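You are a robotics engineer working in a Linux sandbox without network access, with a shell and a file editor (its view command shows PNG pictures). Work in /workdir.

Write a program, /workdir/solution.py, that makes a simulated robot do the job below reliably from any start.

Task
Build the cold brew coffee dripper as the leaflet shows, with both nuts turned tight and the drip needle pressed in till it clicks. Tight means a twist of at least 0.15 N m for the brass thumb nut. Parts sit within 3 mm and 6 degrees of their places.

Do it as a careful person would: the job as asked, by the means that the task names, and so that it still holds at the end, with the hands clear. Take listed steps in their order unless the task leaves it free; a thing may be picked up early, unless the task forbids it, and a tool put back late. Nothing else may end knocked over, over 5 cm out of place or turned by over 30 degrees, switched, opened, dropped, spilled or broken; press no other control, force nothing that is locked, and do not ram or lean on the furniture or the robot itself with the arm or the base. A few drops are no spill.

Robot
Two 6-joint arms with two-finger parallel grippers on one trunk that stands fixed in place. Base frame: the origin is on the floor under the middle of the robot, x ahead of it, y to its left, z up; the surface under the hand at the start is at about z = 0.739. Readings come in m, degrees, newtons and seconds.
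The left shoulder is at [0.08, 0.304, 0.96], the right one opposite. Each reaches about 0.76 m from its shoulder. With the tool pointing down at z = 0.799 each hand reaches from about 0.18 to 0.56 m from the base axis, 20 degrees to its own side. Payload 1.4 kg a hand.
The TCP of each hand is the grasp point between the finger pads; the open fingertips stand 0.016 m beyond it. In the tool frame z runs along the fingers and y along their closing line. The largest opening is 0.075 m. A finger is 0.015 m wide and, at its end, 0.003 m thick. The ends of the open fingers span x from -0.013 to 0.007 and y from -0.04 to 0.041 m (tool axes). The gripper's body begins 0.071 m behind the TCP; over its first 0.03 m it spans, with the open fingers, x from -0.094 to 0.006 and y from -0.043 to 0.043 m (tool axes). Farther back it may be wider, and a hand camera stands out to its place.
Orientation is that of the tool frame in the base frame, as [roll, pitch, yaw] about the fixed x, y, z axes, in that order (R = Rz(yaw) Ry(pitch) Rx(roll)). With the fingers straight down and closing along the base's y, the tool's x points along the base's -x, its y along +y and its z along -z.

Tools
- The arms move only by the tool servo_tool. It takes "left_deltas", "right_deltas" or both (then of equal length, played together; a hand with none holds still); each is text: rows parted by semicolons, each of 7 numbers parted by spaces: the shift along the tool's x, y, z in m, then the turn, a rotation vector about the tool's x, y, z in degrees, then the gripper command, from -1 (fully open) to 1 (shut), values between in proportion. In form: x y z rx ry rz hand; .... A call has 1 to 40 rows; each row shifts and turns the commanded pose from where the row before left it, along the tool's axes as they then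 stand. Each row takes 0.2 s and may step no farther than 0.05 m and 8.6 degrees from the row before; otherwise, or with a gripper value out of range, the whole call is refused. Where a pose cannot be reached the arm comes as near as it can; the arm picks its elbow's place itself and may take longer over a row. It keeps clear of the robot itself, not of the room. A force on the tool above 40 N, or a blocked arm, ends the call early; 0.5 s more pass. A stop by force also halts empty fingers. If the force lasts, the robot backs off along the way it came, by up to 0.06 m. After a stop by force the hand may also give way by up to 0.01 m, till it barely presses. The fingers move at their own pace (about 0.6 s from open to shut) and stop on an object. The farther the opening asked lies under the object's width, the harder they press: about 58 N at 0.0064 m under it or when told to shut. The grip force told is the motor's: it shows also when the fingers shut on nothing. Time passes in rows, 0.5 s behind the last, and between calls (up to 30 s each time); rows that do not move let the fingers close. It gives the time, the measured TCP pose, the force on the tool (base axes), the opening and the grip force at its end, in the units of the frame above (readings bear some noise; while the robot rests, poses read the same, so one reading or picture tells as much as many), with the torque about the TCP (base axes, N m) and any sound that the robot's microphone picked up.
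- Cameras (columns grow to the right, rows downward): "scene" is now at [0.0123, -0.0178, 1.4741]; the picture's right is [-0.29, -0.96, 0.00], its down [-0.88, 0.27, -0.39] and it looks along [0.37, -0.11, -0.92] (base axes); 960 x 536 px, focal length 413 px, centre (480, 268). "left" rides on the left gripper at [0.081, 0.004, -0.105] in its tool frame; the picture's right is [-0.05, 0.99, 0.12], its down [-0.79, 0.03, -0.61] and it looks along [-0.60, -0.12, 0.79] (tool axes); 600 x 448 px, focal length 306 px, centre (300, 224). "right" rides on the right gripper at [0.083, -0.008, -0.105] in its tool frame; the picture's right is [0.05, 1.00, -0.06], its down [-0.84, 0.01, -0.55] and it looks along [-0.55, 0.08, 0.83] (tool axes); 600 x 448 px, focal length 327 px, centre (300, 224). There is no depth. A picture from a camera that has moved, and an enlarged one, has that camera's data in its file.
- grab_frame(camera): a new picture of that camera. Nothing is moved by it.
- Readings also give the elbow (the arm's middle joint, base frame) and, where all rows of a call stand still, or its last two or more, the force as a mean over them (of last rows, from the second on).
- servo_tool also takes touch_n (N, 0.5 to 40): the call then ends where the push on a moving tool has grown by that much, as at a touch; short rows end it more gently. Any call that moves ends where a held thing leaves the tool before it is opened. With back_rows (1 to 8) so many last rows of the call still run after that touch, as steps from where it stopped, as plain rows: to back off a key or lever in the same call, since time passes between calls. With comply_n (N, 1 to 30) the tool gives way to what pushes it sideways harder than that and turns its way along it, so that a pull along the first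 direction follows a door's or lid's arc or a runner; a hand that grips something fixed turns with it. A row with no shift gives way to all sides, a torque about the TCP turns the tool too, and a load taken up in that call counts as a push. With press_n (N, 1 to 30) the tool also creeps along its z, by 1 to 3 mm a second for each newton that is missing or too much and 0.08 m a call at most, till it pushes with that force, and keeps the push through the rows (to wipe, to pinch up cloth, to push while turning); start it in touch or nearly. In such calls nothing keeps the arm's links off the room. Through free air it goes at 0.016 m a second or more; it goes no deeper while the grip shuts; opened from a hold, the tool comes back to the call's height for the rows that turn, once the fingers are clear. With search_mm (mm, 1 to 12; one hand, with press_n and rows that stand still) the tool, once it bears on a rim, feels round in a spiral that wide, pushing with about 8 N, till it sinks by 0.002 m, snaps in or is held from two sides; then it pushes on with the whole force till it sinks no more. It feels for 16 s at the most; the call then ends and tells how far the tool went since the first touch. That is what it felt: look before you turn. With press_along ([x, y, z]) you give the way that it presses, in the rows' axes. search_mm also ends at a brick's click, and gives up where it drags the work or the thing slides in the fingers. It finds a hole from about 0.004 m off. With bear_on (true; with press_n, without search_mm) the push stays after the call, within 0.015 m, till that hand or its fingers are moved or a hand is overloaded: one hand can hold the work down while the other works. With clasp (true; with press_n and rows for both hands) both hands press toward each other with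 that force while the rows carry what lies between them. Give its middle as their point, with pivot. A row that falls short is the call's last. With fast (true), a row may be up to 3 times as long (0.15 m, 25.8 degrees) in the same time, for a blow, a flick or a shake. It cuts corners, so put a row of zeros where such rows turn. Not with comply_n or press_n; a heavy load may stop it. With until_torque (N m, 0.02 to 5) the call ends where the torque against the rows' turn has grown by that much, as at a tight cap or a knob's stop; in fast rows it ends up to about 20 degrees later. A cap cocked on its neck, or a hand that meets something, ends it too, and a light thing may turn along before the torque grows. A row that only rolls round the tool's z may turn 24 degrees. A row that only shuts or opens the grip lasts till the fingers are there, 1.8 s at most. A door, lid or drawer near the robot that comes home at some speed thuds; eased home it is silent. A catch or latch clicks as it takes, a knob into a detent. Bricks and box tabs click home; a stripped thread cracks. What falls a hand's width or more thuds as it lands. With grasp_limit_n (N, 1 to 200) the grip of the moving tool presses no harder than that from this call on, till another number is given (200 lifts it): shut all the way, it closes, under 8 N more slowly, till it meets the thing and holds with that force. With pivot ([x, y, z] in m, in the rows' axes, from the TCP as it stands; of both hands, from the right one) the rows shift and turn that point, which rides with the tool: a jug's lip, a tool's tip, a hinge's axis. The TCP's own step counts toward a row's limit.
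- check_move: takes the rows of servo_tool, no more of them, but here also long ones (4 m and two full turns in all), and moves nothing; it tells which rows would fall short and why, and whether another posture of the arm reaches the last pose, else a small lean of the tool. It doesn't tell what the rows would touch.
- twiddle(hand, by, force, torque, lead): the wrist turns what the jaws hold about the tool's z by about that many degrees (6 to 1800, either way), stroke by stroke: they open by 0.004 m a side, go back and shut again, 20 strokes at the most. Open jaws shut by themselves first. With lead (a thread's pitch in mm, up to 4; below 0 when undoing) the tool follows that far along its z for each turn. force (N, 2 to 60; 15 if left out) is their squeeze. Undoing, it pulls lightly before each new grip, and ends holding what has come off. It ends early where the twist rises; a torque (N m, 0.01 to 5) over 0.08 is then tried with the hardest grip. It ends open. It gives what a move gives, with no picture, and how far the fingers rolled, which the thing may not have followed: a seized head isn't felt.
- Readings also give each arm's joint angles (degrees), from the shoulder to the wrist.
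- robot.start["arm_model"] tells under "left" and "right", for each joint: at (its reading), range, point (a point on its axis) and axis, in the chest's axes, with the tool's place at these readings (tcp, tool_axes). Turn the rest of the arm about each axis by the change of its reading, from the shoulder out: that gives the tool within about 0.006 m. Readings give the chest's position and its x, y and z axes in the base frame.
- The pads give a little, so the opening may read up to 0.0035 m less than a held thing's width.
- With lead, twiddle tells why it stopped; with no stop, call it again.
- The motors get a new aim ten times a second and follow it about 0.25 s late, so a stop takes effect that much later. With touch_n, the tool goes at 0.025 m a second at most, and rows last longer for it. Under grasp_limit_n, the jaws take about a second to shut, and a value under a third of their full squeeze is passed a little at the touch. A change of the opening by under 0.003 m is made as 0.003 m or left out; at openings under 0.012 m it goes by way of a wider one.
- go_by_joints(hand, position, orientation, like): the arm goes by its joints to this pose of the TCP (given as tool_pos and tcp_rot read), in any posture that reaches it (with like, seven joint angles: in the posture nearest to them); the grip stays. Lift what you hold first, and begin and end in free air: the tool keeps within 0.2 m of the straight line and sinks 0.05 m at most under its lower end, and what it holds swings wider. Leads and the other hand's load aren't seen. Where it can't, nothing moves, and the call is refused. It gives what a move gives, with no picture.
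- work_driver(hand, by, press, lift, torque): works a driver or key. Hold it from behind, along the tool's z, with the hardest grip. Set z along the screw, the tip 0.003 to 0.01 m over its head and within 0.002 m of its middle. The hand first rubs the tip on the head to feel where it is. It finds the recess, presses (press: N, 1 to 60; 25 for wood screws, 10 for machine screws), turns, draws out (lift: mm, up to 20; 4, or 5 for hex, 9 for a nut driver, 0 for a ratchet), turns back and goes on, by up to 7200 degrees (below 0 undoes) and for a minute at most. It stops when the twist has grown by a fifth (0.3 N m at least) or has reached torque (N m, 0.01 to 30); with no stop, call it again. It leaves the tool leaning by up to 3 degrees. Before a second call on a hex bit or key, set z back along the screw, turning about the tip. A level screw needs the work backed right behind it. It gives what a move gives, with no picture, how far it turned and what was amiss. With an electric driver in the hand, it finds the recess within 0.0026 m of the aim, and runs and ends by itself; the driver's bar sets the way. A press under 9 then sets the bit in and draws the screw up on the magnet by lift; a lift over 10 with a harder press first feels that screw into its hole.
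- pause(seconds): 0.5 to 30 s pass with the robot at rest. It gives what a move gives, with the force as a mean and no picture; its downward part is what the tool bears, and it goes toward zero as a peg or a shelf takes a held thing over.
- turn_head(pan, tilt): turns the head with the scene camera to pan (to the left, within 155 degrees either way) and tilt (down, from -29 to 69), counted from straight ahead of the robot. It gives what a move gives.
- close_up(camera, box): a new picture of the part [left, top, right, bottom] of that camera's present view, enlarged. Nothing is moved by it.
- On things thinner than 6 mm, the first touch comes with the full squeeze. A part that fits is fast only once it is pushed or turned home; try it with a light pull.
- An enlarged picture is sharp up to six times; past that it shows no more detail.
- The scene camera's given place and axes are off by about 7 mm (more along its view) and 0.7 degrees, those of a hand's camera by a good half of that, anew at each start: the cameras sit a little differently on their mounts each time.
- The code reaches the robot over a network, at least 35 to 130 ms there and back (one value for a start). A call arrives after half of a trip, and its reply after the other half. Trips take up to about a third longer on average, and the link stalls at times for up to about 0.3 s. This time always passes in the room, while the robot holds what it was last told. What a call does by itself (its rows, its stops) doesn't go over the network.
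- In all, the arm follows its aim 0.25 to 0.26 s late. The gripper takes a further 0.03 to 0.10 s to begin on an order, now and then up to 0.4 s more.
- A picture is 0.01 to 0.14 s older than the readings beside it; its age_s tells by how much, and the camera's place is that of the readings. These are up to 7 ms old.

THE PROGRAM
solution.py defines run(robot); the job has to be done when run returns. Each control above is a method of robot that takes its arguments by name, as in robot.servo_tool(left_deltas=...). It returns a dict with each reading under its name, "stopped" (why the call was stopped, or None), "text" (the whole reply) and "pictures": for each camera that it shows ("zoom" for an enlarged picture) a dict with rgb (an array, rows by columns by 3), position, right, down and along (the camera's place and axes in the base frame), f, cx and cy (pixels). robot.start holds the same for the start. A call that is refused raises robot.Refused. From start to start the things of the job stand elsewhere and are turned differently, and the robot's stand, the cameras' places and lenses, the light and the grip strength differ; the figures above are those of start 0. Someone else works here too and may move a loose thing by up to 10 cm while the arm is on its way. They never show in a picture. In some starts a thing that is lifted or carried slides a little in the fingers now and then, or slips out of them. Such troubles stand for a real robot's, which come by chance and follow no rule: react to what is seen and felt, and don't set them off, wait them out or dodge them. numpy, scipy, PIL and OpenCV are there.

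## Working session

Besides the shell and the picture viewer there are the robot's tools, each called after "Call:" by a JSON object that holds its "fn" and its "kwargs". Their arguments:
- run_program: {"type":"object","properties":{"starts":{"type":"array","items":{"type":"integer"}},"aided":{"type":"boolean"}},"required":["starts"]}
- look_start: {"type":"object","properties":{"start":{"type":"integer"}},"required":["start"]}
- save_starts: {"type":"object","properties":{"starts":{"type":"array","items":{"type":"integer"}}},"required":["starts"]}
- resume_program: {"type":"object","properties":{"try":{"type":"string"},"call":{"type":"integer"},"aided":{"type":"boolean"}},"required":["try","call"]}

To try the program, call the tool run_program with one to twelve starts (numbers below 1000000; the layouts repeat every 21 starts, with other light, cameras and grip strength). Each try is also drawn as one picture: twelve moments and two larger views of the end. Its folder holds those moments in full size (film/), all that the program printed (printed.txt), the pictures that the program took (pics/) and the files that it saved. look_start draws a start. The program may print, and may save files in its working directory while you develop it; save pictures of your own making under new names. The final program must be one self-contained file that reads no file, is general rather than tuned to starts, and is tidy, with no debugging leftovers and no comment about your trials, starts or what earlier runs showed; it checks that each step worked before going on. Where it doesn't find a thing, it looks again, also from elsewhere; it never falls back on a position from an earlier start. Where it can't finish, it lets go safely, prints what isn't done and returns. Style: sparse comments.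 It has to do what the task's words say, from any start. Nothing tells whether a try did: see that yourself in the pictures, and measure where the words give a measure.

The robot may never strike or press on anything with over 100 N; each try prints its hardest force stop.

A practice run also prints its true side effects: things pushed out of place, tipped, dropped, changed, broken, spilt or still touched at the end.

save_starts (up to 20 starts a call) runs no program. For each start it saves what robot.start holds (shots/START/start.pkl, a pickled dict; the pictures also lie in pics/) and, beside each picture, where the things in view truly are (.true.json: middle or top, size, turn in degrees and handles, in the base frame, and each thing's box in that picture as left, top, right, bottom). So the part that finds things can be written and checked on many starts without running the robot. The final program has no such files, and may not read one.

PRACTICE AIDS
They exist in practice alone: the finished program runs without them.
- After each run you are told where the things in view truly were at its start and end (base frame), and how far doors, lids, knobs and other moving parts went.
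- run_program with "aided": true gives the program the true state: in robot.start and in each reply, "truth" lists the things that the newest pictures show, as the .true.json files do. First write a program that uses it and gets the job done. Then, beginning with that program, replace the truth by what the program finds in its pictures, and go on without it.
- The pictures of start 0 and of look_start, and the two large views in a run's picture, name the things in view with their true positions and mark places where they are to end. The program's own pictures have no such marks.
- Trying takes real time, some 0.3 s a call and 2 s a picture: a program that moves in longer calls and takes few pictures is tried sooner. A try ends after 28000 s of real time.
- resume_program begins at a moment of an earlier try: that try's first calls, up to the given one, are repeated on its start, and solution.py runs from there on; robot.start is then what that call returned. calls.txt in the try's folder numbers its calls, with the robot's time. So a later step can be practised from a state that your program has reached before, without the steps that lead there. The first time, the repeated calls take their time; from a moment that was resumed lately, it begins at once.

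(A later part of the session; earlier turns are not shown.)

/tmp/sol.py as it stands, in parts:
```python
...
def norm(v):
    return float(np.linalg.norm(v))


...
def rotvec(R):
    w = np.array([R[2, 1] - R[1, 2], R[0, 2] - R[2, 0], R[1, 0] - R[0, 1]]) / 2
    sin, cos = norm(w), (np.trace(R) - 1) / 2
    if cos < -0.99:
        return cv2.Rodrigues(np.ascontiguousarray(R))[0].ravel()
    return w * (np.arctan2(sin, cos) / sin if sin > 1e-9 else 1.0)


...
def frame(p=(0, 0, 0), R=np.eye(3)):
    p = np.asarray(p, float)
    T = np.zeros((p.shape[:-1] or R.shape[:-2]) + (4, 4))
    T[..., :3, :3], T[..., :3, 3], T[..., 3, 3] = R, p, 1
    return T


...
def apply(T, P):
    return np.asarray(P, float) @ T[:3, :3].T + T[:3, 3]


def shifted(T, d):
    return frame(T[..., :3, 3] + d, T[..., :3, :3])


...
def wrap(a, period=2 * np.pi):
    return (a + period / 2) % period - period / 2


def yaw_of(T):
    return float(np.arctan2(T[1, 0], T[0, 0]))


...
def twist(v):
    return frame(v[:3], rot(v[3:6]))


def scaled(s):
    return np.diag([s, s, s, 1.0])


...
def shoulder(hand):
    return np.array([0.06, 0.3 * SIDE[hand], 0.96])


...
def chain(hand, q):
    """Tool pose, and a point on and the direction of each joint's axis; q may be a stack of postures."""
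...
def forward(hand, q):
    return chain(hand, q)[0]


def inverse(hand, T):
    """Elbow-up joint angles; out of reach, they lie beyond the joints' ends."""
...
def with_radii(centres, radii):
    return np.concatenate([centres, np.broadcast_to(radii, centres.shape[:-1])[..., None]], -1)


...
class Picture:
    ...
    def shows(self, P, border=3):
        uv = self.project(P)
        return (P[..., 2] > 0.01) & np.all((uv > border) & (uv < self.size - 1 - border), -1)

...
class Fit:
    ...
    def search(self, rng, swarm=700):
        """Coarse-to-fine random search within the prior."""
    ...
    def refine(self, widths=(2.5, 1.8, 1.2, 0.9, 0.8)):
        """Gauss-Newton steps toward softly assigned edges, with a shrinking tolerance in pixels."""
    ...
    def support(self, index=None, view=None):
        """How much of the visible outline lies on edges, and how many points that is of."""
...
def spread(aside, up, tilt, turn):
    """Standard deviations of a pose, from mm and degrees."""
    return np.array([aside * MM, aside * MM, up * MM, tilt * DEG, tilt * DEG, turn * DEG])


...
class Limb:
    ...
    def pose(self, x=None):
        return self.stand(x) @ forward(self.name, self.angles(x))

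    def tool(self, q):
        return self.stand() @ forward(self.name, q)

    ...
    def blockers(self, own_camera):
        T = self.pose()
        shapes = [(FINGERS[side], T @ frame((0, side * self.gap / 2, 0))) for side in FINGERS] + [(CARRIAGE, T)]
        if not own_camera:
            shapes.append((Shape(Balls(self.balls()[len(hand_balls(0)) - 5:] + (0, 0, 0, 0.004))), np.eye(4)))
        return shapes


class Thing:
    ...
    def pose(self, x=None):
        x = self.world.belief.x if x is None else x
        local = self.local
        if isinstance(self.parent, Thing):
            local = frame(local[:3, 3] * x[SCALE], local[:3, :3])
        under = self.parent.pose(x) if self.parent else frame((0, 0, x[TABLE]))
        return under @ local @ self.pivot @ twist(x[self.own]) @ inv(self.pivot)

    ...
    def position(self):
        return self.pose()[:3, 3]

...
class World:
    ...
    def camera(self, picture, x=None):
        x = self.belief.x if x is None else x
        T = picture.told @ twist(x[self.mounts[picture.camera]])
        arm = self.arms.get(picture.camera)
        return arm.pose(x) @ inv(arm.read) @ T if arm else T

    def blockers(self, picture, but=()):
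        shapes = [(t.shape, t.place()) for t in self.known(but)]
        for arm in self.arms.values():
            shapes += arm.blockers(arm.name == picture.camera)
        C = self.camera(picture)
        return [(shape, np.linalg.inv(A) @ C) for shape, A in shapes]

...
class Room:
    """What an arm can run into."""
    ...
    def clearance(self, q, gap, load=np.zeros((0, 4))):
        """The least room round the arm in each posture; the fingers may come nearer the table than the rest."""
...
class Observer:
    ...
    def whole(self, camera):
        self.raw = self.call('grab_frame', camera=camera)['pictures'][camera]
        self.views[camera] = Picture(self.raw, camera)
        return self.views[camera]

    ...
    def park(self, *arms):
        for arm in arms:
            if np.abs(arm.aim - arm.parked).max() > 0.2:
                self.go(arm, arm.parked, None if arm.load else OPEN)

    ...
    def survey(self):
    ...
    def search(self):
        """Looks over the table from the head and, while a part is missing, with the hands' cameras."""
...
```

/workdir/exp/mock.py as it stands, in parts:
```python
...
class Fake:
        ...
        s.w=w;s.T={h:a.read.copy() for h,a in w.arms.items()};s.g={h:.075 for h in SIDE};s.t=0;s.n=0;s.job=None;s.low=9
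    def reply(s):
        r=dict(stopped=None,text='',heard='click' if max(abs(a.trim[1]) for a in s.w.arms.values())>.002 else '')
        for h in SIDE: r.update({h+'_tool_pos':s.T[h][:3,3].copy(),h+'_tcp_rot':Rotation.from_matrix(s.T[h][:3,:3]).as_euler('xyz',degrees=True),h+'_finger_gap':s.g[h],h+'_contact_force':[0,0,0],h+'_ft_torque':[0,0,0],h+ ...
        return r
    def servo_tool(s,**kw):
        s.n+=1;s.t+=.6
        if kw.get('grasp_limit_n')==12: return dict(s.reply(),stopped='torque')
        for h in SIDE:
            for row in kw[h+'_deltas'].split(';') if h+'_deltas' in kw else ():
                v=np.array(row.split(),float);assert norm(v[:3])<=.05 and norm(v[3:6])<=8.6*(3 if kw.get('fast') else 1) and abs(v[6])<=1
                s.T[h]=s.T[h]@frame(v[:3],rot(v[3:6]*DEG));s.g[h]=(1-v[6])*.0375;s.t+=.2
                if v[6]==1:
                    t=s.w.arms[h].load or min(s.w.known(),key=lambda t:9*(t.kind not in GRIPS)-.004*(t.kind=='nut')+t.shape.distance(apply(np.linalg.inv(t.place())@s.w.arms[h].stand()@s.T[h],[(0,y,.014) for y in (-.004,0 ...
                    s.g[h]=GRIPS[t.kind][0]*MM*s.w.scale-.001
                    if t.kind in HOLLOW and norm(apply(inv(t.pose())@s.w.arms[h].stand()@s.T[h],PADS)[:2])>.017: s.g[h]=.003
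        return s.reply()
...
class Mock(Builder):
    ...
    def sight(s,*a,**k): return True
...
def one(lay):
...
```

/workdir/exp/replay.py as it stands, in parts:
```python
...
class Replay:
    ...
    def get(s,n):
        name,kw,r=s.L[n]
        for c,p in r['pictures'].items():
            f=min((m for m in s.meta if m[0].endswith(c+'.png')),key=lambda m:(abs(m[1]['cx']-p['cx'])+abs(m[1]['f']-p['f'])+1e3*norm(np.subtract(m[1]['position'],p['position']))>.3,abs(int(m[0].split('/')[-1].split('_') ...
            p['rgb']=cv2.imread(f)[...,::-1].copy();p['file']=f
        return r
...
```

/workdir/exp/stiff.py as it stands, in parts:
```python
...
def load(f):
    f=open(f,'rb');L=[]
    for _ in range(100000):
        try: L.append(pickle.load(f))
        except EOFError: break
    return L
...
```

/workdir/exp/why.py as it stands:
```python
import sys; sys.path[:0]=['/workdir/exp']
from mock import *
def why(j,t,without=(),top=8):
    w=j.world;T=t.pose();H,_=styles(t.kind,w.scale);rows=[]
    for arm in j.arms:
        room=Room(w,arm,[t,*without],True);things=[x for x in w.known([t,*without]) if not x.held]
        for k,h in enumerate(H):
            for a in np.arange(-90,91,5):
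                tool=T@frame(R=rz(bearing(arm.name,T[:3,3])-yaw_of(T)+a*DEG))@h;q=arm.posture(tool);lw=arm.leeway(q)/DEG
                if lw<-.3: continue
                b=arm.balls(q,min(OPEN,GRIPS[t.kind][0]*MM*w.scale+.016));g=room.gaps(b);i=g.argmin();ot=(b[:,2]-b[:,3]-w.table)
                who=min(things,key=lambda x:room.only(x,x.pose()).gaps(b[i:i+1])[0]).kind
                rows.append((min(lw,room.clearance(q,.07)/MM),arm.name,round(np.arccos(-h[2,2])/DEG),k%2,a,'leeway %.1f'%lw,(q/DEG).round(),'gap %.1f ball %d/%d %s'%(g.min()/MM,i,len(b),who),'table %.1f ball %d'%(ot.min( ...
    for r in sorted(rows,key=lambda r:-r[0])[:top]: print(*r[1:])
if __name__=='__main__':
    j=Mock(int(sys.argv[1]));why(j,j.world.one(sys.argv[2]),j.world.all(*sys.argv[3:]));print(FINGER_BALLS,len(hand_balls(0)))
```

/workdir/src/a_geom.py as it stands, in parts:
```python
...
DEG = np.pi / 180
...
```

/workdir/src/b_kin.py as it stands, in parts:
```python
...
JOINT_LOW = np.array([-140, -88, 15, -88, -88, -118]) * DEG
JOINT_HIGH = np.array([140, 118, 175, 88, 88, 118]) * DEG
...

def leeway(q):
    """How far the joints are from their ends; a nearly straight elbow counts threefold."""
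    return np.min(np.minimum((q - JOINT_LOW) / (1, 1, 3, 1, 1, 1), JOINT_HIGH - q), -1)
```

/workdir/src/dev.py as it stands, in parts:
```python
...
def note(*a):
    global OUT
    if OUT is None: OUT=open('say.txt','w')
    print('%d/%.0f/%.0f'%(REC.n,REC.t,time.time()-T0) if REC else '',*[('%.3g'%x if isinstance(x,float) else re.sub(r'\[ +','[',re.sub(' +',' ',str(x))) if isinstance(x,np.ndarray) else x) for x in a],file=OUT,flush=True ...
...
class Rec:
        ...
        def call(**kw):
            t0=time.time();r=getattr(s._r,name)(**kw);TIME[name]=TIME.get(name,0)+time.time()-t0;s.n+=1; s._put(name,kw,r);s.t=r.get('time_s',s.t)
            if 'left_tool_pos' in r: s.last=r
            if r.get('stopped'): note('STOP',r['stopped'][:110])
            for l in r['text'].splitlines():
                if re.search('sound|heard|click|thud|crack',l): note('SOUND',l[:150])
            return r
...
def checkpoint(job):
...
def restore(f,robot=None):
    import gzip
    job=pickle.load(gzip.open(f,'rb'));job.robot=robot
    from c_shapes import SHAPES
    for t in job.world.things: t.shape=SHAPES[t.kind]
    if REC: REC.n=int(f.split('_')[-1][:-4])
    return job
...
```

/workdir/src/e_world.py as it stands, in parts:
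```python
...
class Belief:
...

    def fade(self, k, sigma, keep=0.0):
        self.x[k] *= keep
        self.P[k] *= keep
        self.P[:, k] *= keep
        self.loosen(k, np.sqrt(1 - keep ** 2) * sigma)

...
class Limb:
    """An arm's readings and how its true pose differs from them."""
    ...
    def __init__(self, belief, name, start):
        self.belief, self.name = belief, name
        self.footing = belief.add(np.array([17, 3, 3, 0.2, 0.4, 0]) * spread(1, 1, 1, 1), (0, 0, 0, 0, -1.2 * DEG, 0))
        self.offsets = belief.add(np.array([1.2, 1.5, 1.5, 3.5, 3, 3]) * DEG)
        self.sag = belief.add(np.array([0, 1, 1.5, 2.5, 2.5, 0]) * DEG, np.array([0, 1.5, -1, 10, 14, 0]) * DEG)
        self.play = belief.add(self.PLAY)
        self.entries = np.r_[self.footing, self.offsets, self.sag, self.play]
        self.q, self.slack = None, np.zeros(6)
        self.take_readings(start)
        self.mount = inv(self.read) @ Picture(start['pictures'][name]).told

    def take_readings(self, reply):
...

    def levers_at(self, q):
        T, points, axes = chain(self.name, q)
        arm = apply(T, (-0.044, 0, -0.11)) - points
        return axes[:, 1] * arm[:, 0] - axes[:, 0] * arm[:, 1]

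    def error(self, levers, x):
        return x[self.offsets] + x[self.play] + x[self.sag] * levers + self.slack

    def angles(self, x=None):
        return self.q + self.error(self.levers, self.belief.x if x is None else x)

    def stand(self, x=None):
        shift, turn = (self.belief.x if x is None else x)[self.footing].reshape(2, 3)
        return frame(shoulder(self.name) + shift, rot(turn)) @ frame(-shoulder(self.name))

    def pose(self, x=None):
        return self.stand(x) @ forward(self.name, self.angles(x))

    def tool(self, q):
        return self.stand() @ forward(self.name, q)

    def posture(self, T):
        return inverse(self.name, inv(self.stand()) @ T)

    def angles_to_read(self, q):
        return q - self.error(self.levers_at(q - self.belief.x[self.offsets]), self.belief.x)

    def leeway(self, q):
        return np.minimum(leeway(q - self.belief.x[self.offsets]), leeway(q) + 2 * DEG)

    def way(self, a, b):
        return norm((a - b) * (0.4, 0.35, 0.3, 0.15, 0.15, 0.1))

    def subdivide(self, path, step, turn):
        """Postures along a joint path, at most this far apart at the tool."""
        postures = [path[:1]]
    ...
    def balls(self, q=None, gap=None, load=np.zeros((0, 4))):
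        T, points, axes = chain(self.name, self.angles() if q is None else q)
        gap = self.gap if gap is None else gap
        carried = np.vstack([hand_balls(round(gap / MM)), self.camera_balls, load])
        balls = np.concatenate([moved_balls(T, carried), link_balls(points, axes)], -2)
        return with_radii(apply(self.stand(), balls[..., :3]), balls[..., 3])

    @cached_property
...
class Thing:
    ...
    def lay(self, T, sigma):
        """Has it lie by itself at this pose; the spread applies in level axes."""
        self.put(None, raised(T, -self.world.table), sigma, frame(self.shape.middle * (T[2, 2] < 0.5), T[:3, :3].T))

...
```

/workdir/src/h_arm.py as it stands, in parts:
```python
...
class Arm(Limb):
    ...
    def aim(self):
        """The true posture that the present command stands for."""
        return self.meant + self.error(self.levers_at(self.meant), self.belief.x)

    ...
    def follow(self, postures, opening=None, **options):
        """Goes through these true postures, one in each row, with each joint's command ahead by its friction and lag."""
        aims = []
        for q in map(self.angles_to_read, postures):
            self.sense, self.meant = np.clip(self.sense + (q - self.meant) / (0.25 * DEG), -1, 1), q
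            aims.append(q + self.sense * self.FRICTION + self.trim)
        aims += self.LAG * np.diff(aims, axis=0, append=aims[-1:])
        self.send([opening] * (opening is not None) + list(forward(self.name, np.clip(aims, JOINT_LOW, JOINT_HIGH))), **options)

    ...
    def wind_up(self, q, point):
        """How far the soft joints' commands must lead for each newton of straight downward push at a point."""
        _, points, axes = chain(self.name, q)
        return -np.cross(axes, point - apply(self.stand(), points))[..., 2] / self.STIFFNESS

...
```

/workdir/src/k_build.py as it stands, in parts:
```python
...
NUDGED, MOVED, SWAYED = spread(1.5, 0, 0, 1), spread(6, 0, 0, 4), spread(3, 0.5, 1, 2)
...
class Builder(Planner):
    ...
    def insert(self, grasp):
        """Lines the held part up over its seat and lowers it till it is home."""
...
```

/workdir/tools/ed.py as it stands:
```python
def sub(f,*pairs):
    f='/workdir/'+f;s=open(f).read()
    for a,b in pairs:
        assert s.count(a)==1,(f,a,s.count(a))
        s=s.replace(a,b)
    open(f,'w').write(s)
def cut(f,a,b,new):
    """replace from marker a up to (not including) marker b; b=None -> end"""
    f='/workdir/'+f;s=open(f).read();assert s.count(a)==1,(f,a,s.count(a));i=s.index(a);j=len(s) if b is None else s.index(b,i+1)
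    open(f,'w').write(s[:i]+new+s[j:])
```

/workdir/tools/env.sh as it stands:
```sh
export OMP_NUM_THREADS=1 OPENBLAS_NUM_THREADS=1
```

```bash
cd /workdir && grep -n "^K *=" -A2 exp/col.py | cut -c1-400; cat > exp/calrun.py <<'EOF'
import sys; sys.path.insert(0,'/workdir/src')
from k_build import *
import dev, traceback, pickle
from copy import deepcopy
dev.LIMIT=1200
K={'dripper base':'base','long post':'long','short post':'short','dripper shelf':'shelf','cork cup':'cup','beaker funnel':'funnel','shower dish':'dish','flask lid':'lid','brass thumb nut':'nut'}
def run(robot):
    robot=dev.Rec(robot);job=Builder(robot);out=[]
    try:
        job.survey();dev.checkpoint(job);w=job.world
        T=[t for t in robot.start['truth'] if t['name'] in K];s=T[0]['size'][0]/.2;true={}
        for t in T:
            x=min([x for x in w.all(K[t['name']]) if not x.lost],key=lambda x:norm(x.position[:2]-t['centre'][:2]));yaw=yaw_of(x.pose())
            if x.kind in SYMMETRY: yaw+=wrap(t['yaw']*DEG-yaw,np.pi/2)
            if not t['tilt']: true[x]=frame((*t['centre'][:2],t['foot_top_z'][0]),rz(yaw))@scaled(s)
        shift=true[job.base][:3,3]-job.base.position
        for a in job.arms:
            E=np.eye(4)
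            for b,q3s in ((-45,(135,115,100,88,77,67,57,47,37,28,19)),(-15,(17,24,32,42,52,62,72,82,94,108,125)),(10,(118,100,85,70,55,40,25))):
                for q3 in q3s:
                    q=np.array([[b*SIDE[a.name],q2,q3,min(180-q2-q3-(25 if b==-15 else 0),80),0,SIDE[a.name]*(-50 if b==10 else 0)] for q2 in np.arange(-20,100,.2)])*DEG
                    q=q[np.argmin(np.abs(a.tool(q)[:,2,3]-.95))]
                    if Room(w,a).clearance(q,OPEN)<.02: note('skip',b,q3);continue
                    job.go(a,q);job.call('pause',seconds=.5);p=job.whole(a.name);C0=shifted(w.camera(p),shift);C=shifted(C0,E[:3,3]);back=inv(C)
                    seen=[t for t in true if p.shows(apply(back,t.corners),5).any()]
                    if not seen: continue
                    P=np.array([true[t] for t in seen]);bl=w.blockers(p,seen);sig=spread(6,6,.7,.7)
                    f=max([Fit([(p,bl)],[t.shape for t in seen],lambda z:np.array([inv(C@twist(z*sig))@P]),6).search(w.rng).refine() for _ in range(2)],key=Fit.support)
                    C=C@twist(f.x*sig);f=Fit([(p,bl)],[t.shape for t in seen],lambda z:np.array([inv(C@twist(z*sig))@P]),6).refine();C=C@twist(f.x*sig)
                    out.append((robot.n,a.name,a.q,inv(a.read)@p.told,C,f.information/np.outer(sig,sig),f.support(),a.slack))
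                    if f.support()[0]>.65: E=frame(C[:3,3]-C0[:3,3])
                    note(a.name,(a.q/DEG).round(),'%.2f/%d'%f.support(),(C[:3,3]-C0[:3,3])/MM,rotvec(C[:3,:3]@C0[:3,:3].T)/DEG)
            job.park(a)
    except Exception: note(traceback.format_exc())
    pickle.dump(out,open('cams.pkl','wb'))
EOF
cp exp/calrun.py solution.py
```

```text
4:K={'dripper base':'base','long post':'long','short post':'short','dripper shelf':'shelf','cork cup':'cup','coffee beaker':'beaker','beaker funnel':'funnel','amber grounds glass':'amber','steel filter':'filter','shower dish':'dish','blue water flask':'flask','flask lid':'lid','brass thumb nut':'nut','drip needle':'needle'}
5-def feat(c):
6-    l=np.log(c+8.);return np.stack([l.mean(-1),l[...,0]-l[...,1],l[...,2]-l[...,1]],-1)
```

Call:
{"fn": "run_program", "kwargs": {"starts": [16,3], "aided": true}}

```text
start 16: the program ran to its end; ended at 227 s after 195 calls; force stops 0; side effects: none; picture: runs/031_start16/film.png
truly, at the start (base frame, m): dripper base middle [0.405, -0.024, 0.748], turned 155.0 degrees; long post middle [0.609, 0.183, 0.82], turned -73.0 degrees; short post middle [0.62, 0.137, 0.8], turned 92.0 degrees; long post middle [0.598, 0.229, 0.82], turned 98.0 degrees; short post middle [0.63, 0.092, 0.8], turned 2.0 degrees; dripper shelf middle [0.548, -0.179, 0.757], turned -32.0 degrees; dripper shelf middle [0.529, -0.289, 0.757], turned 158.0 degrees; cork cup middle [0.781, 0.274, 0.751], turned 63.0 degrees; coffee beaker middle [0.342, 0.188, 0.778], turned 29.0 degrees; beaker funnel middle [0.605, -0.054, 0.747], turned -137.0 degrees; amber grounds glass middle [0.468, 0.299, 0.767], turned -154.0 degrees; steel filter middle [0.34, -0.151, 0.76],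 turned 123.0 degrees; shower dish middle [0.415, -0.38, 0.744], turned -81.0 degrees; blue water flask middle [0.291, 0.306, 0.774], turned 162.0 degrees; flask lid middle [0.486, 0.2, 0.743], turned -138.0 degrees; brass thumb nut middle [0.619, -0.42, 0.743], turned -142.0 degrees
truly, at the end (base frame, m): dripper base middle [0.405, -0.024, 0.748], turned 155.0 degrees; long post middle [0.609, 0.183, 0.82], turned -73.0 degrees; short post middle [0.62, 0.137, 0.8], turned 92.0 degrees; long post middle [0.598, 0.229, 0.82], turned 98.0 degrees; short post middle [0.63, 0.092, 0.8], turned 2.0 degrees; dripper shelf middle [0.548, -0.179, 0.757], turned -32.0 degrees; dripper shelf middle [0.529, -0.289, 0.757], turned 158.0 degrees; cork cup middle [0.781, 0.274, 0.751], turned 63.0 degrees; coffee beaker middle [0.342, 0.188, 0.778], turned 29.0 degrees; beaker funnel middle [0.605, -0.054, 0.747], turned -137.0 degrees; amber grounds glass middle [0.468, 0.299, 0.767], turned -154.0 degrees; steel filter middle [0.34, -0.151, 0.76], turned 123.0 degrees; shower dish middle [0.415, -0.38, 0.744], turned -81.0 degrees; blue water flask middle [0.291, 0.306, 0.774], turned 162.0 degrees; flask lid middle [0.486, 0.2, 0.743], turned -138.0 degrees; brass thumb nut middle [0.619, -0.42, 0.743], turned -142.0 degrees

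start 3: the program ran to its end; ended at 227 s after 195 calls; force stops 0; side effects: none; picture: runs/031_start3/film.png
truly, at the start (base frame, m): dripper base middle [0.414, 0.225, 0.752], turned -99.0 degrees; long post middle [0.571, 0.521, 0.818], turned 96.0 degrees; short post middle [0.574, 0.478, 0.8], turned 180.0 degrees; long post middle [0.568, 0.564, 0.818], turned -167.0 degrees; short post middle [0.578, 0.435, 0.8], turned 84.0 degrees; dripper shelf middle [0.437, 0.076, 0.76], turned 154.0 degrees; dripper shelf middle [0.433, -0.058, 0.76], turned 0.0 degrees; cork cup middle [0.261, 0.57, 0.755], turned 171.0 degrees; coffee beaker middle [0.393, 0.367, 0.78], turned 24.0 degrees; beaker funnel middle [0.643, -0.036, 0.751], turned 33.0 degrees; amber grounds glass middle [0.452, 0.402, 0.769], turned 154.0 degrees; steel filter middle [0.582, 0.275, 0.763], turned -39.0 degrees; shower dish middle [0.339, 0.52, 0.748], turned 106.0 degrees; blue water flask middle [0.592, 0.18, 0.776], turned 140.0 degrees; flask lid middle [0.566, -0.245, 0.747], turned -30.0 degrees; brass thumb nut middle [0.28, -0.034, 0.748], turned -11.0 degrees
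truly, at the end (base frame, m): dripper base middle [0.414, 0.225, 0.752], turned -99.0 degrees; long post middle [0.571, 0.521, 0.818], turned 96.0 degrees; short post middle [0.574, 0.478, 0.8], turned 180.0 degrees; long post middle [0.568, 0.564, 0.818], turned -167.0 degrees; short post middle [0.578, 0.435, 0.8], turned 84.0 degrees; dripper shelf middle [0.437, 0.076, 0.76], turned 154.0 degrees; dripper shelf middle [0.433, -0.058, 0.76], turned 0.0 degrees; cork cup middle [0.261, 0.57, 0.755], turned 171.0 degrees; coffee beaker middle [0.393, 0.367, 0.78], turned 24.0 degrees; beaker funnel middle [0.643, -0.036, 0.751], turned 33.0 degrees; amber grounds glass middle [0.452, 0.402, 0.769], turned 154.0 degrees; steel filter middle [0.582, 0.275, 0.763], turned -39.0 degrees; shower dish middle [0.339, 0.52, 0.748], turned 106.0 degrees; blue water flask middle [0.592, 0.18, 0.776], turned 140.0 degrees; flask lid middle [0.566, -0.245, 0.747], turned -30.0 degrees; brass thumb nut middle [0.28, -0.034, 0.748], turned -11.0 degrees
```

```bash
cd /workdir && for d in runs/031_start16; do echo $d; grep -E 'left|right|Error|skip' $d/say.txt | cut -d' ' -f2- | cut -c1-120 | head -30; done; wc -l runs/031*/say.txt
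```

```text
runs/031_start16
skip -45 135
left [-43. -3. 114. 63. -4. -0.] 0.82/1342 [-4.86 -3.83 2.95] [0.32 0.32 0.72]
left [-43. 11. 99. 64. -4. -1.] 0.80/1531 [-4.49 -2.44 2.64] [0.18 0.2 0.62]
left [-43. 20. 87. 67. -4. -1.] 0.80/1786 [-2.76 -0.93 2.04] [0.09 0.23 0.83]
left [-43. 28. 76. 70. -3. -1.] 0.79/1627 [-3.01 -0.57 0.79] [0.09 0.01 0.97]
left [-43. 34. 66. 74. -3. -1.] 0.81/1511 [-2.43 0.47 0.73] [0.05 0.04 1.01]
left [-43. 40. 57. 75. -3. -1.] 0.80/1279 [-3.12 0.73 0.51] [0.12 0.01 0.89]
left [-43. 45. 47. 75. -3. -0.] 0.80/1448 [-4.12 2.3 -0.14] [-0.03 0.26 0.84]
left [-44. 52. 36. 75. -2. -0.] 0.78/1574 [-8.53 5.17 -1.45] [-0.1 0.44 1.07]
left [-44. 58. 24. 76. -2. -0.] 0.79/1619 [-11.98 8.04 -3.01] [-0.24 0.64 1.27]
left [-44. 63. 14. 77. -2. -0.] 0.78/1549 [-13.51 10.53 -5.22] [-0.44 0.51 1.26]
left [-13. 61. 22. 65. -2. -1.] 0.74/1202 [-19.92 12.37 -7.04] [-0.19 0.75 1.46]
left [-13. 59. 25. 65. -3. -1.] 0.73/1196 [-19.12 11.17 -6.56] [-0.22 0.77 1.31]
left [-13. 55. 32. 61. -3. -1.] 0.73/1204 [-16.61 10.61 -5.4 ] [-0.26 0.51 1.28]
left [-13. 50. 41. 57. -3. -0.] 0.74/1232 [-13.51 8.46 -4.68] [-0.16 0.32 1.21]
left [-13. 44. 52. 52. -3. -0.] 0.74/1326 [-9.38 6.75 -2.84] [-0.2 -0.01 1.05]
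left [-13. 38. 62. 48. -3. -0.] 0.75/1436 [-6.24 4.62 -1.68] [-0.11 -0.28 0.92]
left [-13. 32. 72. 45. -3. -0.] 0.76/1501 [-4.89 3.77 -1.1 ] [-0.08 -0.44 0.88]
left [-13. 26. 82. 41. -3. -0.] 0.74/1543 [-4.92 2.23 -0.82] [-0.02 -0.42 0.84]
left [-13. 17. 93. 38. -3. -0.] 0.76/1659 [-5.3 1.3 -0.2] [0.05 -0.41 0.85]
left [-13. 5. 108. 35. -3. -0.] 0.76/1903 [-4. -0.15 0.75] [0.12 -0.23 0.83]
left [-14. -13. 124. 37. -3. -0.] 0.77/2543 [-4.18 -1.02 0.81] [0.02 -0.25 0.78]
left [12. -6. 117. 63. -3. -50.] 0.83/510 [-5.28 -1.91 6.85] [0.64 0.16 0.54]
left [12. 11. 100. 63. -3. -50.] 0.82/1101 [-8. 0.9 2.29] [0.04 -0.26 0.64]
left [12. 23. 84. 67. -3. -50.] 0.81/1041 [-5.91 0.97 1.18] [0.04 -0.08 0.48]
left [12. 33. 69. 72. -3. -50.] 0.82/1282 [-6.15 1.13 -0.8 ] [-0.05 -0.16 0.54]
left [12. 42. 54. 75. -3. -50.] 0.80/1277 [-12.72 2.94 -2.06] [-0.07 -0.05 0.86]
left [12. 50. 39. 75. -3. -50.] 0.76/1088 [-19.02 4.27 -4.69] [-0.14 0.21 0.99]
left [11. 57. 28. 73. -3. -50.] 0.74/1018 [-25.02 6.9 -6.75] [-0.12 0.34 1.19]
skip -45 135
   89 runs/031_start16/say.txt
   89 runs/031_start3/say.txt
  178 total
```

```bash
cd /workdir && cat > exp/cal5.py <<'EOF'
import sys; sys.path[:0]=['/workdir/exp','/workdir/src']
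from e_world import *
import pickle
from scipy.optimize import least_squares
from scipy.spatial.transform import Rotation as Ro
np.set_printoptions(precision=2,suppress=True,linewidth=220)
def data(ds,h):
    D=[o for d in ds for o in pickle.load(open(f'/workdir/runs/{d}/cams.pkl','rb')) if o[1]==h and o[6][0]>.7]
    Q=np.array([o[2] for o in D]);sl=-np.sign(np.diff(Q,axis=0,prepend=Q[:1]))*Limb.BACKLASH
    sl=np.array([o[7] if len(o)>7 else s for o,s in zip(D,sl)])
    return h,Q,sl,np.array([o[3] for o in D]),np.array([o[4] for o in D]),np.array([np.linalg.cholesky(np.linalg.inv(np.linalg.inv(o[5])+np.diag(spread(.5,.5,.1,.1)**2))).T for o in D])
SETS=[data(ds,h) for ds in (['031_start16'],['031_start3','018_start3'],['018_start2']) for h in SIDE]
def jac(h,q):
    T,p,a=chain(h,q);return T,np.concatenate([np.cross(a,T[:,None,:3,3]-p),a],-1).transpose(0,2,1)
def levers(h,q):
    T,p,a=chain(h,q);r=(T@(-.044,0,-.11,1))[:,None,:3]-p
    return a[...,1]*r[...,0]-a[...,0]*r[...,1]
def true(h,Q,x,m,c):
    S=frame(shoulder(h));xi=x[18:24]*spread(16,6,1,.5)
    d=x[:6]*3*DEG+x[12:18]*levers(h,Q)*8*DEG;q=Q+d
    if m=='exact': return S@twist(xi)@inv(S)@forward(h,q)
    T,J=jac(h,Q if 'R' in m else q);v=np.c_[xi[:3]+np.cross(xi[3:],T[:,:3,3]-shoulder(h)),np.tile(xi[3:],(len(q),1))][...,None]
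    if 'damp' in m: dq=(J.transpose(0,2,1)@np.linalg.solve(J@J.transpose(0,2,1)+c**2*np.eye(6),v))[...,0]
    else:
        dq=(J.transpose(0,2,1)@np.linalg.solve(J@J.transpose(0,2,1)+1e-8*np.eye(6),v))[...,0]
        size=np.abs(dq).max(1) if 'max' in m else np.linalg.norm(dq,axis=1)
        dq*=np.minimum(1,c*DEG/(size+1e-9))[:,None]
    return forward(h,q+dq)
def fit(a):
    (h,Q,sl,M,C,W),m,c=a
    def res(x):
        E=np.linalg.inv(C)@true(h,Q+sl,x,m,c)@M@twist(x[6:12]*spread(2.5,5,.3,.3))
        return np.r_[(W@np.c_[E[:,:3,3],Ro.from_matrix(E[:,:3,:3]).as_rotvec()][...,None]).ravel(),x]
    r=least_squares(res,np.zeros(24),loss='soft_l1',f_scale=3);return 2*r.cost/len(Q),r.x,res(r.x)[:-24].reshape(-1,6)
if __name__=='__main__':
  from multiprocessing import Pool
  with Pool(2) as P:
    for m,c in eval(sys.argv[1]):
        R=P.map(fit,[(s,m,c) for s in SETS]);print(m,c,np.array([r[0] for r in R]),'%.1f'%sum(r[0] for r in R),flush=True)
        if len(sys.argv)>2:
            for _,x,_ in R: print('   off',x[:6]*3,'sag',x[13:17]*8,'base',x[18:24]*(16,16,6,1,1,.5))
EOF
. tools/env.sh; timeout 550 python exp/cal5.py "[('exact',0)]+[(m,c) for m in ('max','maxR') for c in (7,8.6,10,12)]+[(m,c) for m in ('norm','normR') for c in (8.6,10,11.5,14)]+[('dampR',c) for c in (.01,.03,.05)]"
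```

```text
exact 0 [33.02  5.57 18.66 15.81  5.08 11.81] 89.9
max 7 [10.81  7.39 14.15  6.55  5.13  8.99] 53.0
max 8.6 [ 9.91  7.36 10.5   6.22  5.13  7.06] 46.2
max 10 [10.96  7.54  9.54  6.43  5.13  7.22] 46.8
max 12 [14.34  6.98 10.84  6.94  5.13  7.82] 52.1
maxR 7 [10.99  7.6  13.31  6.65  5.02  9.12] 52.7
maxR 8.6 [10.16  7.63 10.08  6.26  5.02  6.9 ] 46.1
maxR 10 [11.15  7.91  9.63  6.42  5.02  6.89] 47.0
maxR 12 [14.41  7.13 11.2   6.91  5.02  7.39] 52.1
norm 8.6 [10.6   7.4  15.4   6.47  5.13  8.58] 53.6
norm 10 [ 9.95  7.34 12.15  6.24  5.13  7.15] 48.0
norm 11.5 [10.59  7.42 10.01  6.37  5.13  7.11] 46.6
norm 14 [13.69  6.92 10.02  6.88  5.13  7.66] 50.3
normR 8.6 [10.81  7.6  14.68  6.57  5.02  8.57] 53.3
normR 10 [10.22  7.6  11.59  6.29  5.02  7.02] 47.8
normR 11.5 [10.77  7.73  9.78  6.38  5.02  6.8 ] 46.5
normR 14 [13.83  7.03 10.29  6.87  5.02  7.28] 50.3
dampR 0.01 [28.97  5.33 25.37  8.67  5.    8.84] 82.2
dampR 0.03 [29.11  5.82 18.74  9.03  4.94  8.61] 76.2
dampR 0.05 [30.04  6.03 21.04  9.72  4.9   9.35] 81.1
```

```bash
cd /workdir && python - <<'EOF'
import sys;sys.path.insert(0,'tools')
from ed import *
sub('exp/cal5.py',("    T,J=jac(h,Q if 'R' in m else q)","""    if m[0]=='N':
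        G=S@twist(xi)@inv(S)@forward(h,q);o=Q if 'tot' in m else q;p=(Q if 'fromR' in m else q).copy()
        def lim(dq): return dq*np.minimum(1,c*DEG/((np.abs(dq).max(1) if 'norm' not in m else np.linalg.norm(dq,axis=1))+1e-9))[:,None]
        for _ in range(int(m[1])):
            T,J=jac(h,p);v=np.c_[G[:,:3,3]-T[:,:3,3],Ro.from_matrix(G[:,:3,:3]@T[:,:3,:3].transpose(0,2,1)).as_rotvec()][...,None]
            p=p+(J.transpose(0,2,1)@np.linalg.solve(J@J.transpose(0,2,1)+(1e-4 if 'd' in m else 1e-8)*np.eye(6),v))[...,0]
            p=o+lim(p-o)
        return forward(h,p)
    if m[0]=='I':
        B=np.linalg.inv(S@twist(xi)@inv(S));p=q.copy()
        for _ in range(8):
            T,J=jac(h,p);G=B@T;v=np.c_[G[:,:3,3]-T[:,:3,3],Ro.from_matrix(G[:,:3,:3]@T[:,:3,:3].transpose(0,2,1)).as_rotvec()][...,None]
            dq=(J.transpose(0,2,1)@np.linalg.solve(J@J.transpose(0,2,1)+(1e-4 if 'd' in m else 1e-8)*np.eye(6),v))[...,0] if 'x' not in m else inverse(h,G)-p
            p=q-dq*np.minimum(1,c*DEG/(np.abs(dq).max(1)+1e-9))[:,None]
        return forward(h,p)
    T,J=jac(h,Q if 'R' in m else q)"""))
EOF
. tools/env.sh; timeout 570 python exp/cal5.py "[(m,c) for m in ('N1','N1d','N2','N2d','N4d','N1tot','N3totd','N1totfromR','I','Ix') for c in (8.6,10)]"
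```

```text
N1 8.6 [ 9.94  7.36 10.53  6.25  5.13  7.08] 46.3
N1 10 [11.02  7.54  9.58  6.47  5.13  7.25] 47.0
N1d 8.6 [9.05 6.27 9.54 5.99 5.11 7.1 ] 43.1
N1d 10 [9.52 5.44 8.85 6.31 5.11 7.3 ] 42.5
N2 8.6 [11.26  5.68  8.59  8.36  5.08  7.8 ] 46.8
N2 10 [12.22  5.51  9.34  8.38  5.08  7.36] 47.9
N2d 8.6 [11.38  5.57  8.55  7.52  5.07  7.72] 45.8
N2d 10 [13.23  5.48  9.4   7.68  5.07  7.29] 48.2
N4d 8.6 [11.36  5.66  8.56  7.54  5.08  7.72] 45.9
N4d 10 [13.21  5.48  9.44  7.74  5.08  7.29] 48.2
N1tot 8.6 [72.79  6.61 34.01 17.69  5.13 17.43] 153.7
N1tot 10 [31.29  6.63 31.72 16.64  5.13 14.94] 106.3
N3totd 8.6 [32.98  5.68 25.13 22.62  5.08 22.24] 113.7
N3totd 10 [33.12  5.58 22.63 21.45  5.08 20.14] 108.0
N1totfromR 8.6 [92.16  6.59 34.32 22.16  5.   17.76] 178.0
N1totfromR 10 [32.6   6.62 32.42 20.26  5.   15.2 ] 112.1
I 8.6 [12.67  5.29 10.01  9.55  5.05  9.38] 52.0
I 10 [13.63  5.22 11.59 10.63  5.05  8.61] 54.7
Ix 8.6 [9.3  6.35 9.6  6.53 5.08 7.46] 44.3
Ix 10 [9.82 5.65 9.98 6.58 5.08 7.16] 44.3
```

```bash
cd /workdir && python - <<'EOF'
import sys;sys.path.insert(0,'tools')
from ed import *
sub('exp/cal5.py',("    if m[0]=='N':","""    if m[0]=='G':
        c,lam,at=c;p=q.copy()
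        for _ in range(6 if at>0 else 1):
            T,J=jac(h,(q+at*(p-q)) if at>=0 else Q);v=np.c_[xi[:3]+np.cross(xi[3:],T[:,:3,3]-shoulder(h)),np.tile(xi[3:],(len(q),1))][...,None]
            dq=(J.transpose(0,2,1)@np.linalg.solve(J@J.transpose(0,2,1)+lam**2*np.eye(6),v))[...,0]
            size=np.linalg.norm(dq,axis=1) if 'norm' in m else np.abs(dq).max(1)
            p=q+dq*(np.minimum(1,c*DEG/(size+1e-9)) if 'tanh' not in m else np.tanh(size/(c*DEG)+1e-9)/(size/(c*DEG)+1e-9))[:,None]
        return forward(h,p)
    if m[0]=='N':"""))
EOF
. tools/env.sh; timeout 570 python exp/cal5.py "[('G',(c,l,at)) for at in (-1,0,1) for l in (.01,.02,.03) for c in (8.6,10)]+[('Gnorm',(c,l,0)) for l in (.01,.02) for c in (11.5,13)]+[('Gtanh',(c,.015,0)) for c in (10,12)]"
```

```text
G (8.6, 0.01, -1) [11.38  5.33  8.9   5.88  5.    6.86] 43.3
G (10, 0.01, -1) [12.07  5.31  8.84  6.1   5.    6.94] 44.3
G (8.6, 0.02, -1) [11.38  5.48 11.02  6.23  4.97  6.83] 45.9
G (10, 0.02, -1) [12.19  5.48 11.87  6.93  4.97  7.03] 48.5
G (8.6, 0.03, -1) [15.04  5.82 14.23  8.09  4.94  7.09] 55.2
G (10, 0.03, -1) [16.44  5.82 16.16  9.03  4.94  7.54] 59.9
G (8.6, 0.01, 0) [9.01 6.26 9.5  5.96 5.1  7.06] 42.9
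G (10, 0.01, 0) [9.43 5.43 8.82 6.27 5.1  7.26] 42.3
G (8.6, 0.02, 0) [11.47  5.56 10.57  6.46  5.07  7.17] 46.3
G (10, 0.02, 0) [12.53  5.56 11.26  7.28  5.07  7.48] 49.2
G (8.6, 0.03, 0) [14.87  5.93 13.56  8.49  5.03  7.59] 55.5
G (10, 0.03, 0) [16.22  5.93 14.98  9.2   5.03  8.2 ] 59.5
G (8.6, 0.01, 1) [13.25  5.19 10.27  8.5   5.03  9.09] 51.3
G (10, 0.01, 1) [18.04  5.18 12.03  8.23  5.03  8.36] 56.9
G (8.6, 0.02, 1) [20.52  5.14 11.69  8.4   5.    8.51] 59.3
G (10, 0.02, 1) [23.66  5.14 13.84  8.83  5.    7.92] 64.4
G (8.6, 0.03, 1) [27.02  5.36 15.09  8.61  4.97  8.05] 69.1
G (10, 0.03, 1) [28.21  5.36 17.51  9.06  4.97  7.92] 73.0
Gnorm (11.5, 0.01, 0) [9.15 5.42 9.12 6.17 5.1  7.16] 42.1
Gnorm (13, 0.01, 0) [10.62  5.45  8.83  6.6   5.1   7.46] 44.1
Gnorm (11.5, 0.02, 0) [12.07  5.56 10.63  7.04  5.07  7.36] 47.7
Gnorm (13, 0.02, 0) [13.92  5.56 11.47  7.91  5.07  7.8 ] 51.7
Gtanh (10, 0.015, 0) [14.71  5.59 11.09  7.38  5.12 10.04] 53.9
Gtanh (12, 0.015, 0) [13.86  5.5  10.9   7.25  5.11  8.99] 51.6
```

```bash
cd /workdir && . tools/env.sh; timeout 300 python exp/cal5.py "[('Gnorm',(c,l,at)) for at in (0,-1) for l in (.004,.007,.01) for c in (10.5,11.5)]"; cat > exp/t.py <<'EOF'
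from cal5 import *
for s in SETS:
    h,Q,sl,M,C,W=s
    for m,c in (('exact',0),('Gnorm',(11.5,.01,0))):
        cost,x,r=fit((s,m,c));T=true(h,Q+sl,x,m,c)@M@twist(x[6:12]*spread(2.5,5,.3,.3))
        e=((T-C)@(0,0,.15,1))[:,:3]/MM
        print(m,'rms by J3',np.array([np.sqrt(np.mean(np.sum(e[(Q[:,2]>a*DEG)&(Q[:,2]<b*DEG)]**2,1))) if np.any((Q[:,2]>a*DEG)&(Q[:,2]<b*DEG)) else 0 for a,b in ((0,22),(22,30),(30,45),(45,60),(60,80),(80,100),(100,150))]))
    print('   off',x[:6]*3,'sag',x[13:17]*8,'base',x[18:24]*(16,16,6,1,1,.5))
EOF
python exp/t.py
```

```text
Gnorm (10.5, 0.004, 0) [ 9.18  7.17 11.07  6.19  5.12  7.04] 45.8
Gnorm (11.5, 0.004, 0) [9.96 7.23 9.83 6.32 5.12 7.12] 45.6
Gnorm (10.5, 0.007, 0) [ 8.62  6.8  10.72  6.1   5.11  7.04] 44.4
Gnorm (11.5, 0.007, 0) [9.17 6.84 9.5  6.24 5.11 7.13] 44.0
Gnorm (10.5, 0.01, 0) [ 8.96  6.26 10.28  6.    5.1   7.05] 43.7
Gnorm (11.5, 0.01, 0) [9.15 5.42 9.12 6.17 5.1  7.16] 42.1
Gnorm (10.5, 0.004, -1) [11.71  7.39 10.55  6.2   5.02  6.83] 47.7
Gnorm (11.5, 0.004, -1) [12.01  7.48  9.55  6.3   5.02  6.8 ] 47.2
Gnorm (10.5, 0.007, -1) [11.65  6.91 10.08  6.06  5.01  6.82] 46.5
Gnorm (11.5, 0.007, -1) [11.94  6.96  9.13  6.18  5.01  6.8 ] 46.0
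Gnorm (10.5, 0.01, -1) [11.49  5.35  9.55  5.9   5.    6.8 ] 44.1
Gnorm (11.5, 0.01, -1) [11.79  5.31  8.71  6.04  5.    6.81] 43.7
exact rms by J3 [2.3  4.48 2.2  2.94 3.49 2.75 3.32]
Gnorm rms by J3 [0.46 2.1  1.93 1.3  1.31 1.39 2.36]
   off [ 0.17  0.39  1.24  3.79  2.16 -0.33] sag [ 1.36  0.67  0.69 -0.79] base [21.86 -3.57 -1.54  0.32 -1.24 -0.85]
exact rms by J3 [1.96 0.93 0.81 0.87 0.48 1.02 1.5 ]
Gnorm rms by J3 [1.62 0.88 0.75 0.85 0.49 1.02 1.5 ]
   off [-0.55 -0.01  0.34 -1.51 -0.2  -1.75] sag [ 0.85  0.2   6.   -0.84] base [-6.29 -1.8   2.85  0.06 -0.56  0.69]
exact rms by J3 [12.88 12.91  8.41  3.06  3.33  2.22  1.07]
Gnorm rms by J3 [3.19 2.71 3.3  3.14 2.92 2.07 1.12]
   off [-0.24  0.38  1.02 -5.64 -1.15 -1.93] sag [ 0.81 -1.71  9.45 14.71] base [-21.3    1.84   5.02   0.09  -1.13   0.4 ]
exact rms by J3 [ 8.44 10.12  5.12  1.22  1.46  1.15  1.25]
Gnorm rms by J3 [1.29 2.53 2.14 1.01 1.24 0.9  1.07]
   off [ 0.25  0.2   1.47  2.74 -1.13  0.04] sag [ 1.41 -2.59  7.9  11.98] base [14.45  1.56 -2.42 -0.09 -1.21  0.21]
exact rms by J3 [1.24 0.   0.   1.44 0.69 1.13 0.76]
Gnorm rms by J3 [1.17 0.   0.   1.45 0.69 1.13 0.76]
   off [ 0.55  0.72  0.16 -0.56 -1.99 -4.08] sag [ 1.08  0.53  5.46 11.67] base [-2.31  0.   -0.07  0.14 -1.49  0.01]
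exact rms by J3 [ 0.    0.   10.85  4.57  1.08  1.16  0.97]
Gnorm rms by J3 [0.   0.   1.19 1.16 1.12 1.07 0.98]
   off [-1.18  0.38  0.55  4.81  0.32  3.28] sag [ 1.62 -0.78 10.42 13.88] base [21.81  3.01 -4.12 -0.11 -1.24  1.  ]
```

```bash
cd /workdir && grep -n "stand()\|stand(\|levers\|\.tool(\|\.posture(" src/*.py exp/mock.py exp/why.py exp/mkw.py | grep -v "\.tool(\|\.posture(" ; python - <<'EOF'
import sys;sys.path.insert(0,'tools')
from ed import *
sub('src/b_kin.py',('''def leeway(q):
    """How far the joints are from their ends; a nearly straight elbow counts threefold."""
    return np.min(np.minimum((q - JOINT_LOW) / (1, 1, 3, 1, 1, 1), JOINT_HIGH - q), -1)''',
'''def leeway(q, beyond=0.0):
    """How far the joints are from their ends; a nearly straight elbow counts threefold."""
    return np.min(np.minimum((q + beyond - JOINT_LOW) / (1, 1, 3, 1, 1, 1), JOINT_HIGH + beyond - q), -1)'''))
sub('src/e_world.py',
("np.array([17, 3, 3, 0.2, 0.4, 0])","np.array([17, 3, 3, 0.2, 0.4, 0.6])"),
("np.array([1.2, 1.5, 1.5, 3.5, 3, 3])","np.array([1, 1.2, 1.5, 3.8, 3, 3])"),
("        self.entries = np.r_[self.footing","        belief.couple(self.footing[0], self.offsets[3], 0.9)\n        self.entries = np.r_[self.footing"),
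("    def fade(self, k,","""    def couple(self, i, j, correlation):
        self.P[i, j] = self.P[j, i] = correlation * np.sqrt(self.P[i, i] * self.P[j, j])

    def fade(self, k,"""),
("        return with_radii(apply(self.stand(), balls[..., :3]), balls[..., 3])\n","" ),
("        balls = np.concatenate([moved_balls","        return np.concatenate([moved_balls"))
cut('src/e_world.py',"    def levers_at(self, q):","    def way(self, a, b):",'''    def levers_at(self, q):
        """For these readings, the lever of the hand's weight on each joint and how the joints make up for the footing."""
        T, points, axes = chain(self.name, q + self.belief.x[self.offsets])
        weight = (T @ (-0.044, 0, -0.11, 1))[..., None, :3]
        J = np.concatenate([np.cross(axes, shoulder(self.name) - points), axes], -1)
        return np.cross(weight - points, axes)[..., 2], np.linalg.solve(J @ np.swapaxes(J, -1, -2) + 1e-4 * np.eye(6), J)

    def error(self, levers, x=None):
        x = self.belief.x if x is None else x
        footing = levers[1] @ x[self.footing]
        footing /= np.maximum(1, np.linalg.norm(footing, axis=-1, keepdims=True) / 0.2)
        return x[self.offsets] + x[self.play] + x[self.sag] * levers[0] + footing + self.slack

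    def angles(self, x=None):
        return self.q + self.error(self.levers, x)

    def pose(self, x=None):
        return self.tool(self.angles(x))

    def tool(self, q):
        return forward(self.name, q)

    def posture(self, T):
        return inverse(self.name, T)

    def angles_to_read(self, q, rounds=5):
        read = q - self.belief.x[self.offsets]
        for _ in range(rounds):
            read = q - self.error(self.levers_at(np.maximum(read, JOINT_LOW + 3 * DEG)))
        return read

    def leeway(self, q):
        return np.minimum(leeway(self.angles_to_read(q, 1)), leeway(q, 2 * DEG))

''')
sub('src/h_arm.py',("self.error(self.levers_at(self.meant), self.belief.x)","self.error(self.levers_at(self.meant))"),
("for q in map(self.angles_to_read, postures):","for q in self.angles_to_read(np.array(postures)):"),
("point - apply(self.stand(), points)","point - points"))
sub('src/dev.py',("    if REC: REC.n=int","    for a in job.world.arms.values(): a.levers=a.levers_at(a.q)\n    if REC: REC.n=int"))
s=open('exp/mock.py').read().replace("s.w.arms[h].stand()@s.T[h]","s.true(h)").replace("    def reply(s):","    def true(s,h):\n        a=s.w.arms[h];q=inverse(h,s.T[h]);return a.tool(q+a.error(a.levers_at(q)))\n    def reply(s):");open('exp/mock.py','w').write(s)
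EOF
grep -n "stand(" src/*.py exp/*.py | head
cat > exp/t.py <<'EOF'
from replay import *
import os;os.chdir('/tmp')
d='/workdir/runs/029_start16';dev.OUT=sys.stdout;dev.checkpoint=lambda j:None
R=Replay(d,0,28);R.start=R.get(0)
job=Builder(R);job.survey();w=job.world;x=w.belief.x
for a in w.arms.values(): print(a.name,'off',x[a.offsets]/DEG,'sag',x[a.sag]/DEG,'foot',x[a.footing]/spread(1,1,1,1))
a=w.arms['left'];cup=w.one('cup')
for n,p in ((27,None),(47,.017),(67,.013)):
    a.take_readings(R.get(n-1))
    if p: cup.lay(shifted(cup.pose(),(p,0,0)),spread(4,0,0,0))
    job.sight([Picture(R.get(n+k)['pictures']['zoom'],c) for k,c in enumerate(('left','scene'))],[cup],{cup:MOVED*(1,1,1,1,1,0)});print(cup.position*1000)
EOF
. tools/env.sh; timeout 300 python exp/t.py 2>&1 | cut -c1-200 | grep -v ' find '
```

```text
src/e_world.py:73:        self.q, self.levers = q, self.levers_at(q)
src/e_world.py:75:    def levers_at(self, q):
src/e_world.py:80:    def error(self, levers, x):
src/e_world.py:81:        return x[self.offsets] + x[self.play] + x[self.sag] * levers + self.slack
src/e_world.py:84:        return self.q + self.error(self.levers, self.belief.x if x is None else x)
src/e_world.py:86:    def stand(self, x=None):
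src/e_world.py:91:        return self.stand(x) @ forward(self.name, self.angles(x))
src/e_world.py:94:        return self.stand() @ forward(self.name, q)
src/e_world.py:97:        return inverse(self.name, inv(self.stand()) @ T)
src/e_world.py:100:        return q - self.error(self.levers_at(q - self.belief.x[self.offsets]), self.belief.x)
src/e_world.py:122:        return with_radii(apply(self.stand(), balls[..., :3]), balls[..., 3])
src/h_arm.py:37:        return self.meant + self.error(self.levers_at(self.meant), self.belief.x)
src/h_arm.py:145:        return -np.cross(axes, point - apply(self.stand(), points))[..., 2] / self.STIFFNESS
exp/mock.py:22:                    t=s.w.arms[h].load or min(s.w.known(),key=lambda t:9*(t.kind not in GRIPS)-.004*(t.kind=='nut')+t.shape.distance(apply(np.linalg.inv(t.place())@s.w.arms[h].stand()@s.T[h],[(0,y,.014) for y in (-.004,0,.004)])).min())
exp/mock.py:24:                    if t.kind in HOLLOW and norm(apply(inv(t.pose())@s.w.arms[h].stand()@s.T[h],PADS)[:2])>.017: s.g[h]=.003
     sight#1 base,long,long,needle,short,short,lid,cup 0.81 0.78 0.81/1154 z2 23 d [-0.21 -0.41 -3.33]
     sight#2 base,long,long,shelf,shelf,needle,short,short 0.79 0.80/1693 z2 10 d [1.46 -1.2 1.75]
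     sight#3 base,shelf,long,long,shelf,needle,short,short 0.83 0.80 0.84/1340 z2 15 d [2.46 1. 2.43]
     sight#4 base,shelf,shelf,filter,dish,short,short,funnel 0.86 0.83 0.85/2178 z2 12 d [8.25 -5.51 -1.47]
     sight#5 base,shelf,shelf,long,long,filter,short,short 0.85 0.85/2499 z2 11 d [-2.13 0.26 -0.75]
     sight#6 base,shelf,shelf,long,long,short,filter,short 0.84 0.84/1564 z2 3 d [-0.76 0.07 -0.61]
left off [-1.18  0.19  0.68  4.86  2.48 -0.19] sag [ 0.    1.29 -0.65 10.3  14.33  0.  ] foot [22.9   1.83 -0.4   0.28 -1.44 -0.43]
right off [-0.39 -0.5   0.29 -0.65  0.15 -1.89] sag [ 0.    1.4  -1.14  9.86 14.4   0.  ] foot [-8.34  5.11  0.4  -0.02 -1.09 -0.14]
     sight#7 cup 0.75 0.75/327 0.80/151 z2 5 d [1.76 -2.6 -2.48]
[778.48 270.4  737.66]
     sight#8 cup 0.74 0.74/328 0.80/133 z2 1 d [1.16 1.92 0.48]
[796.09 272.2  737.13]
     sight#9 cup 0.73 0.70 0.71/324 0.80/186 z2 7 d [0.25 -8.29 -0.37]
[809.52 268.52 736.57]
```

```bash
cd /workdir && grep -n "parent" src/f_find.py && sed -n '/def review/,$p' src/f_find.py && sed -n '/^class Fit/,$p' src/d_fit.py
```

```text
(no output)
```

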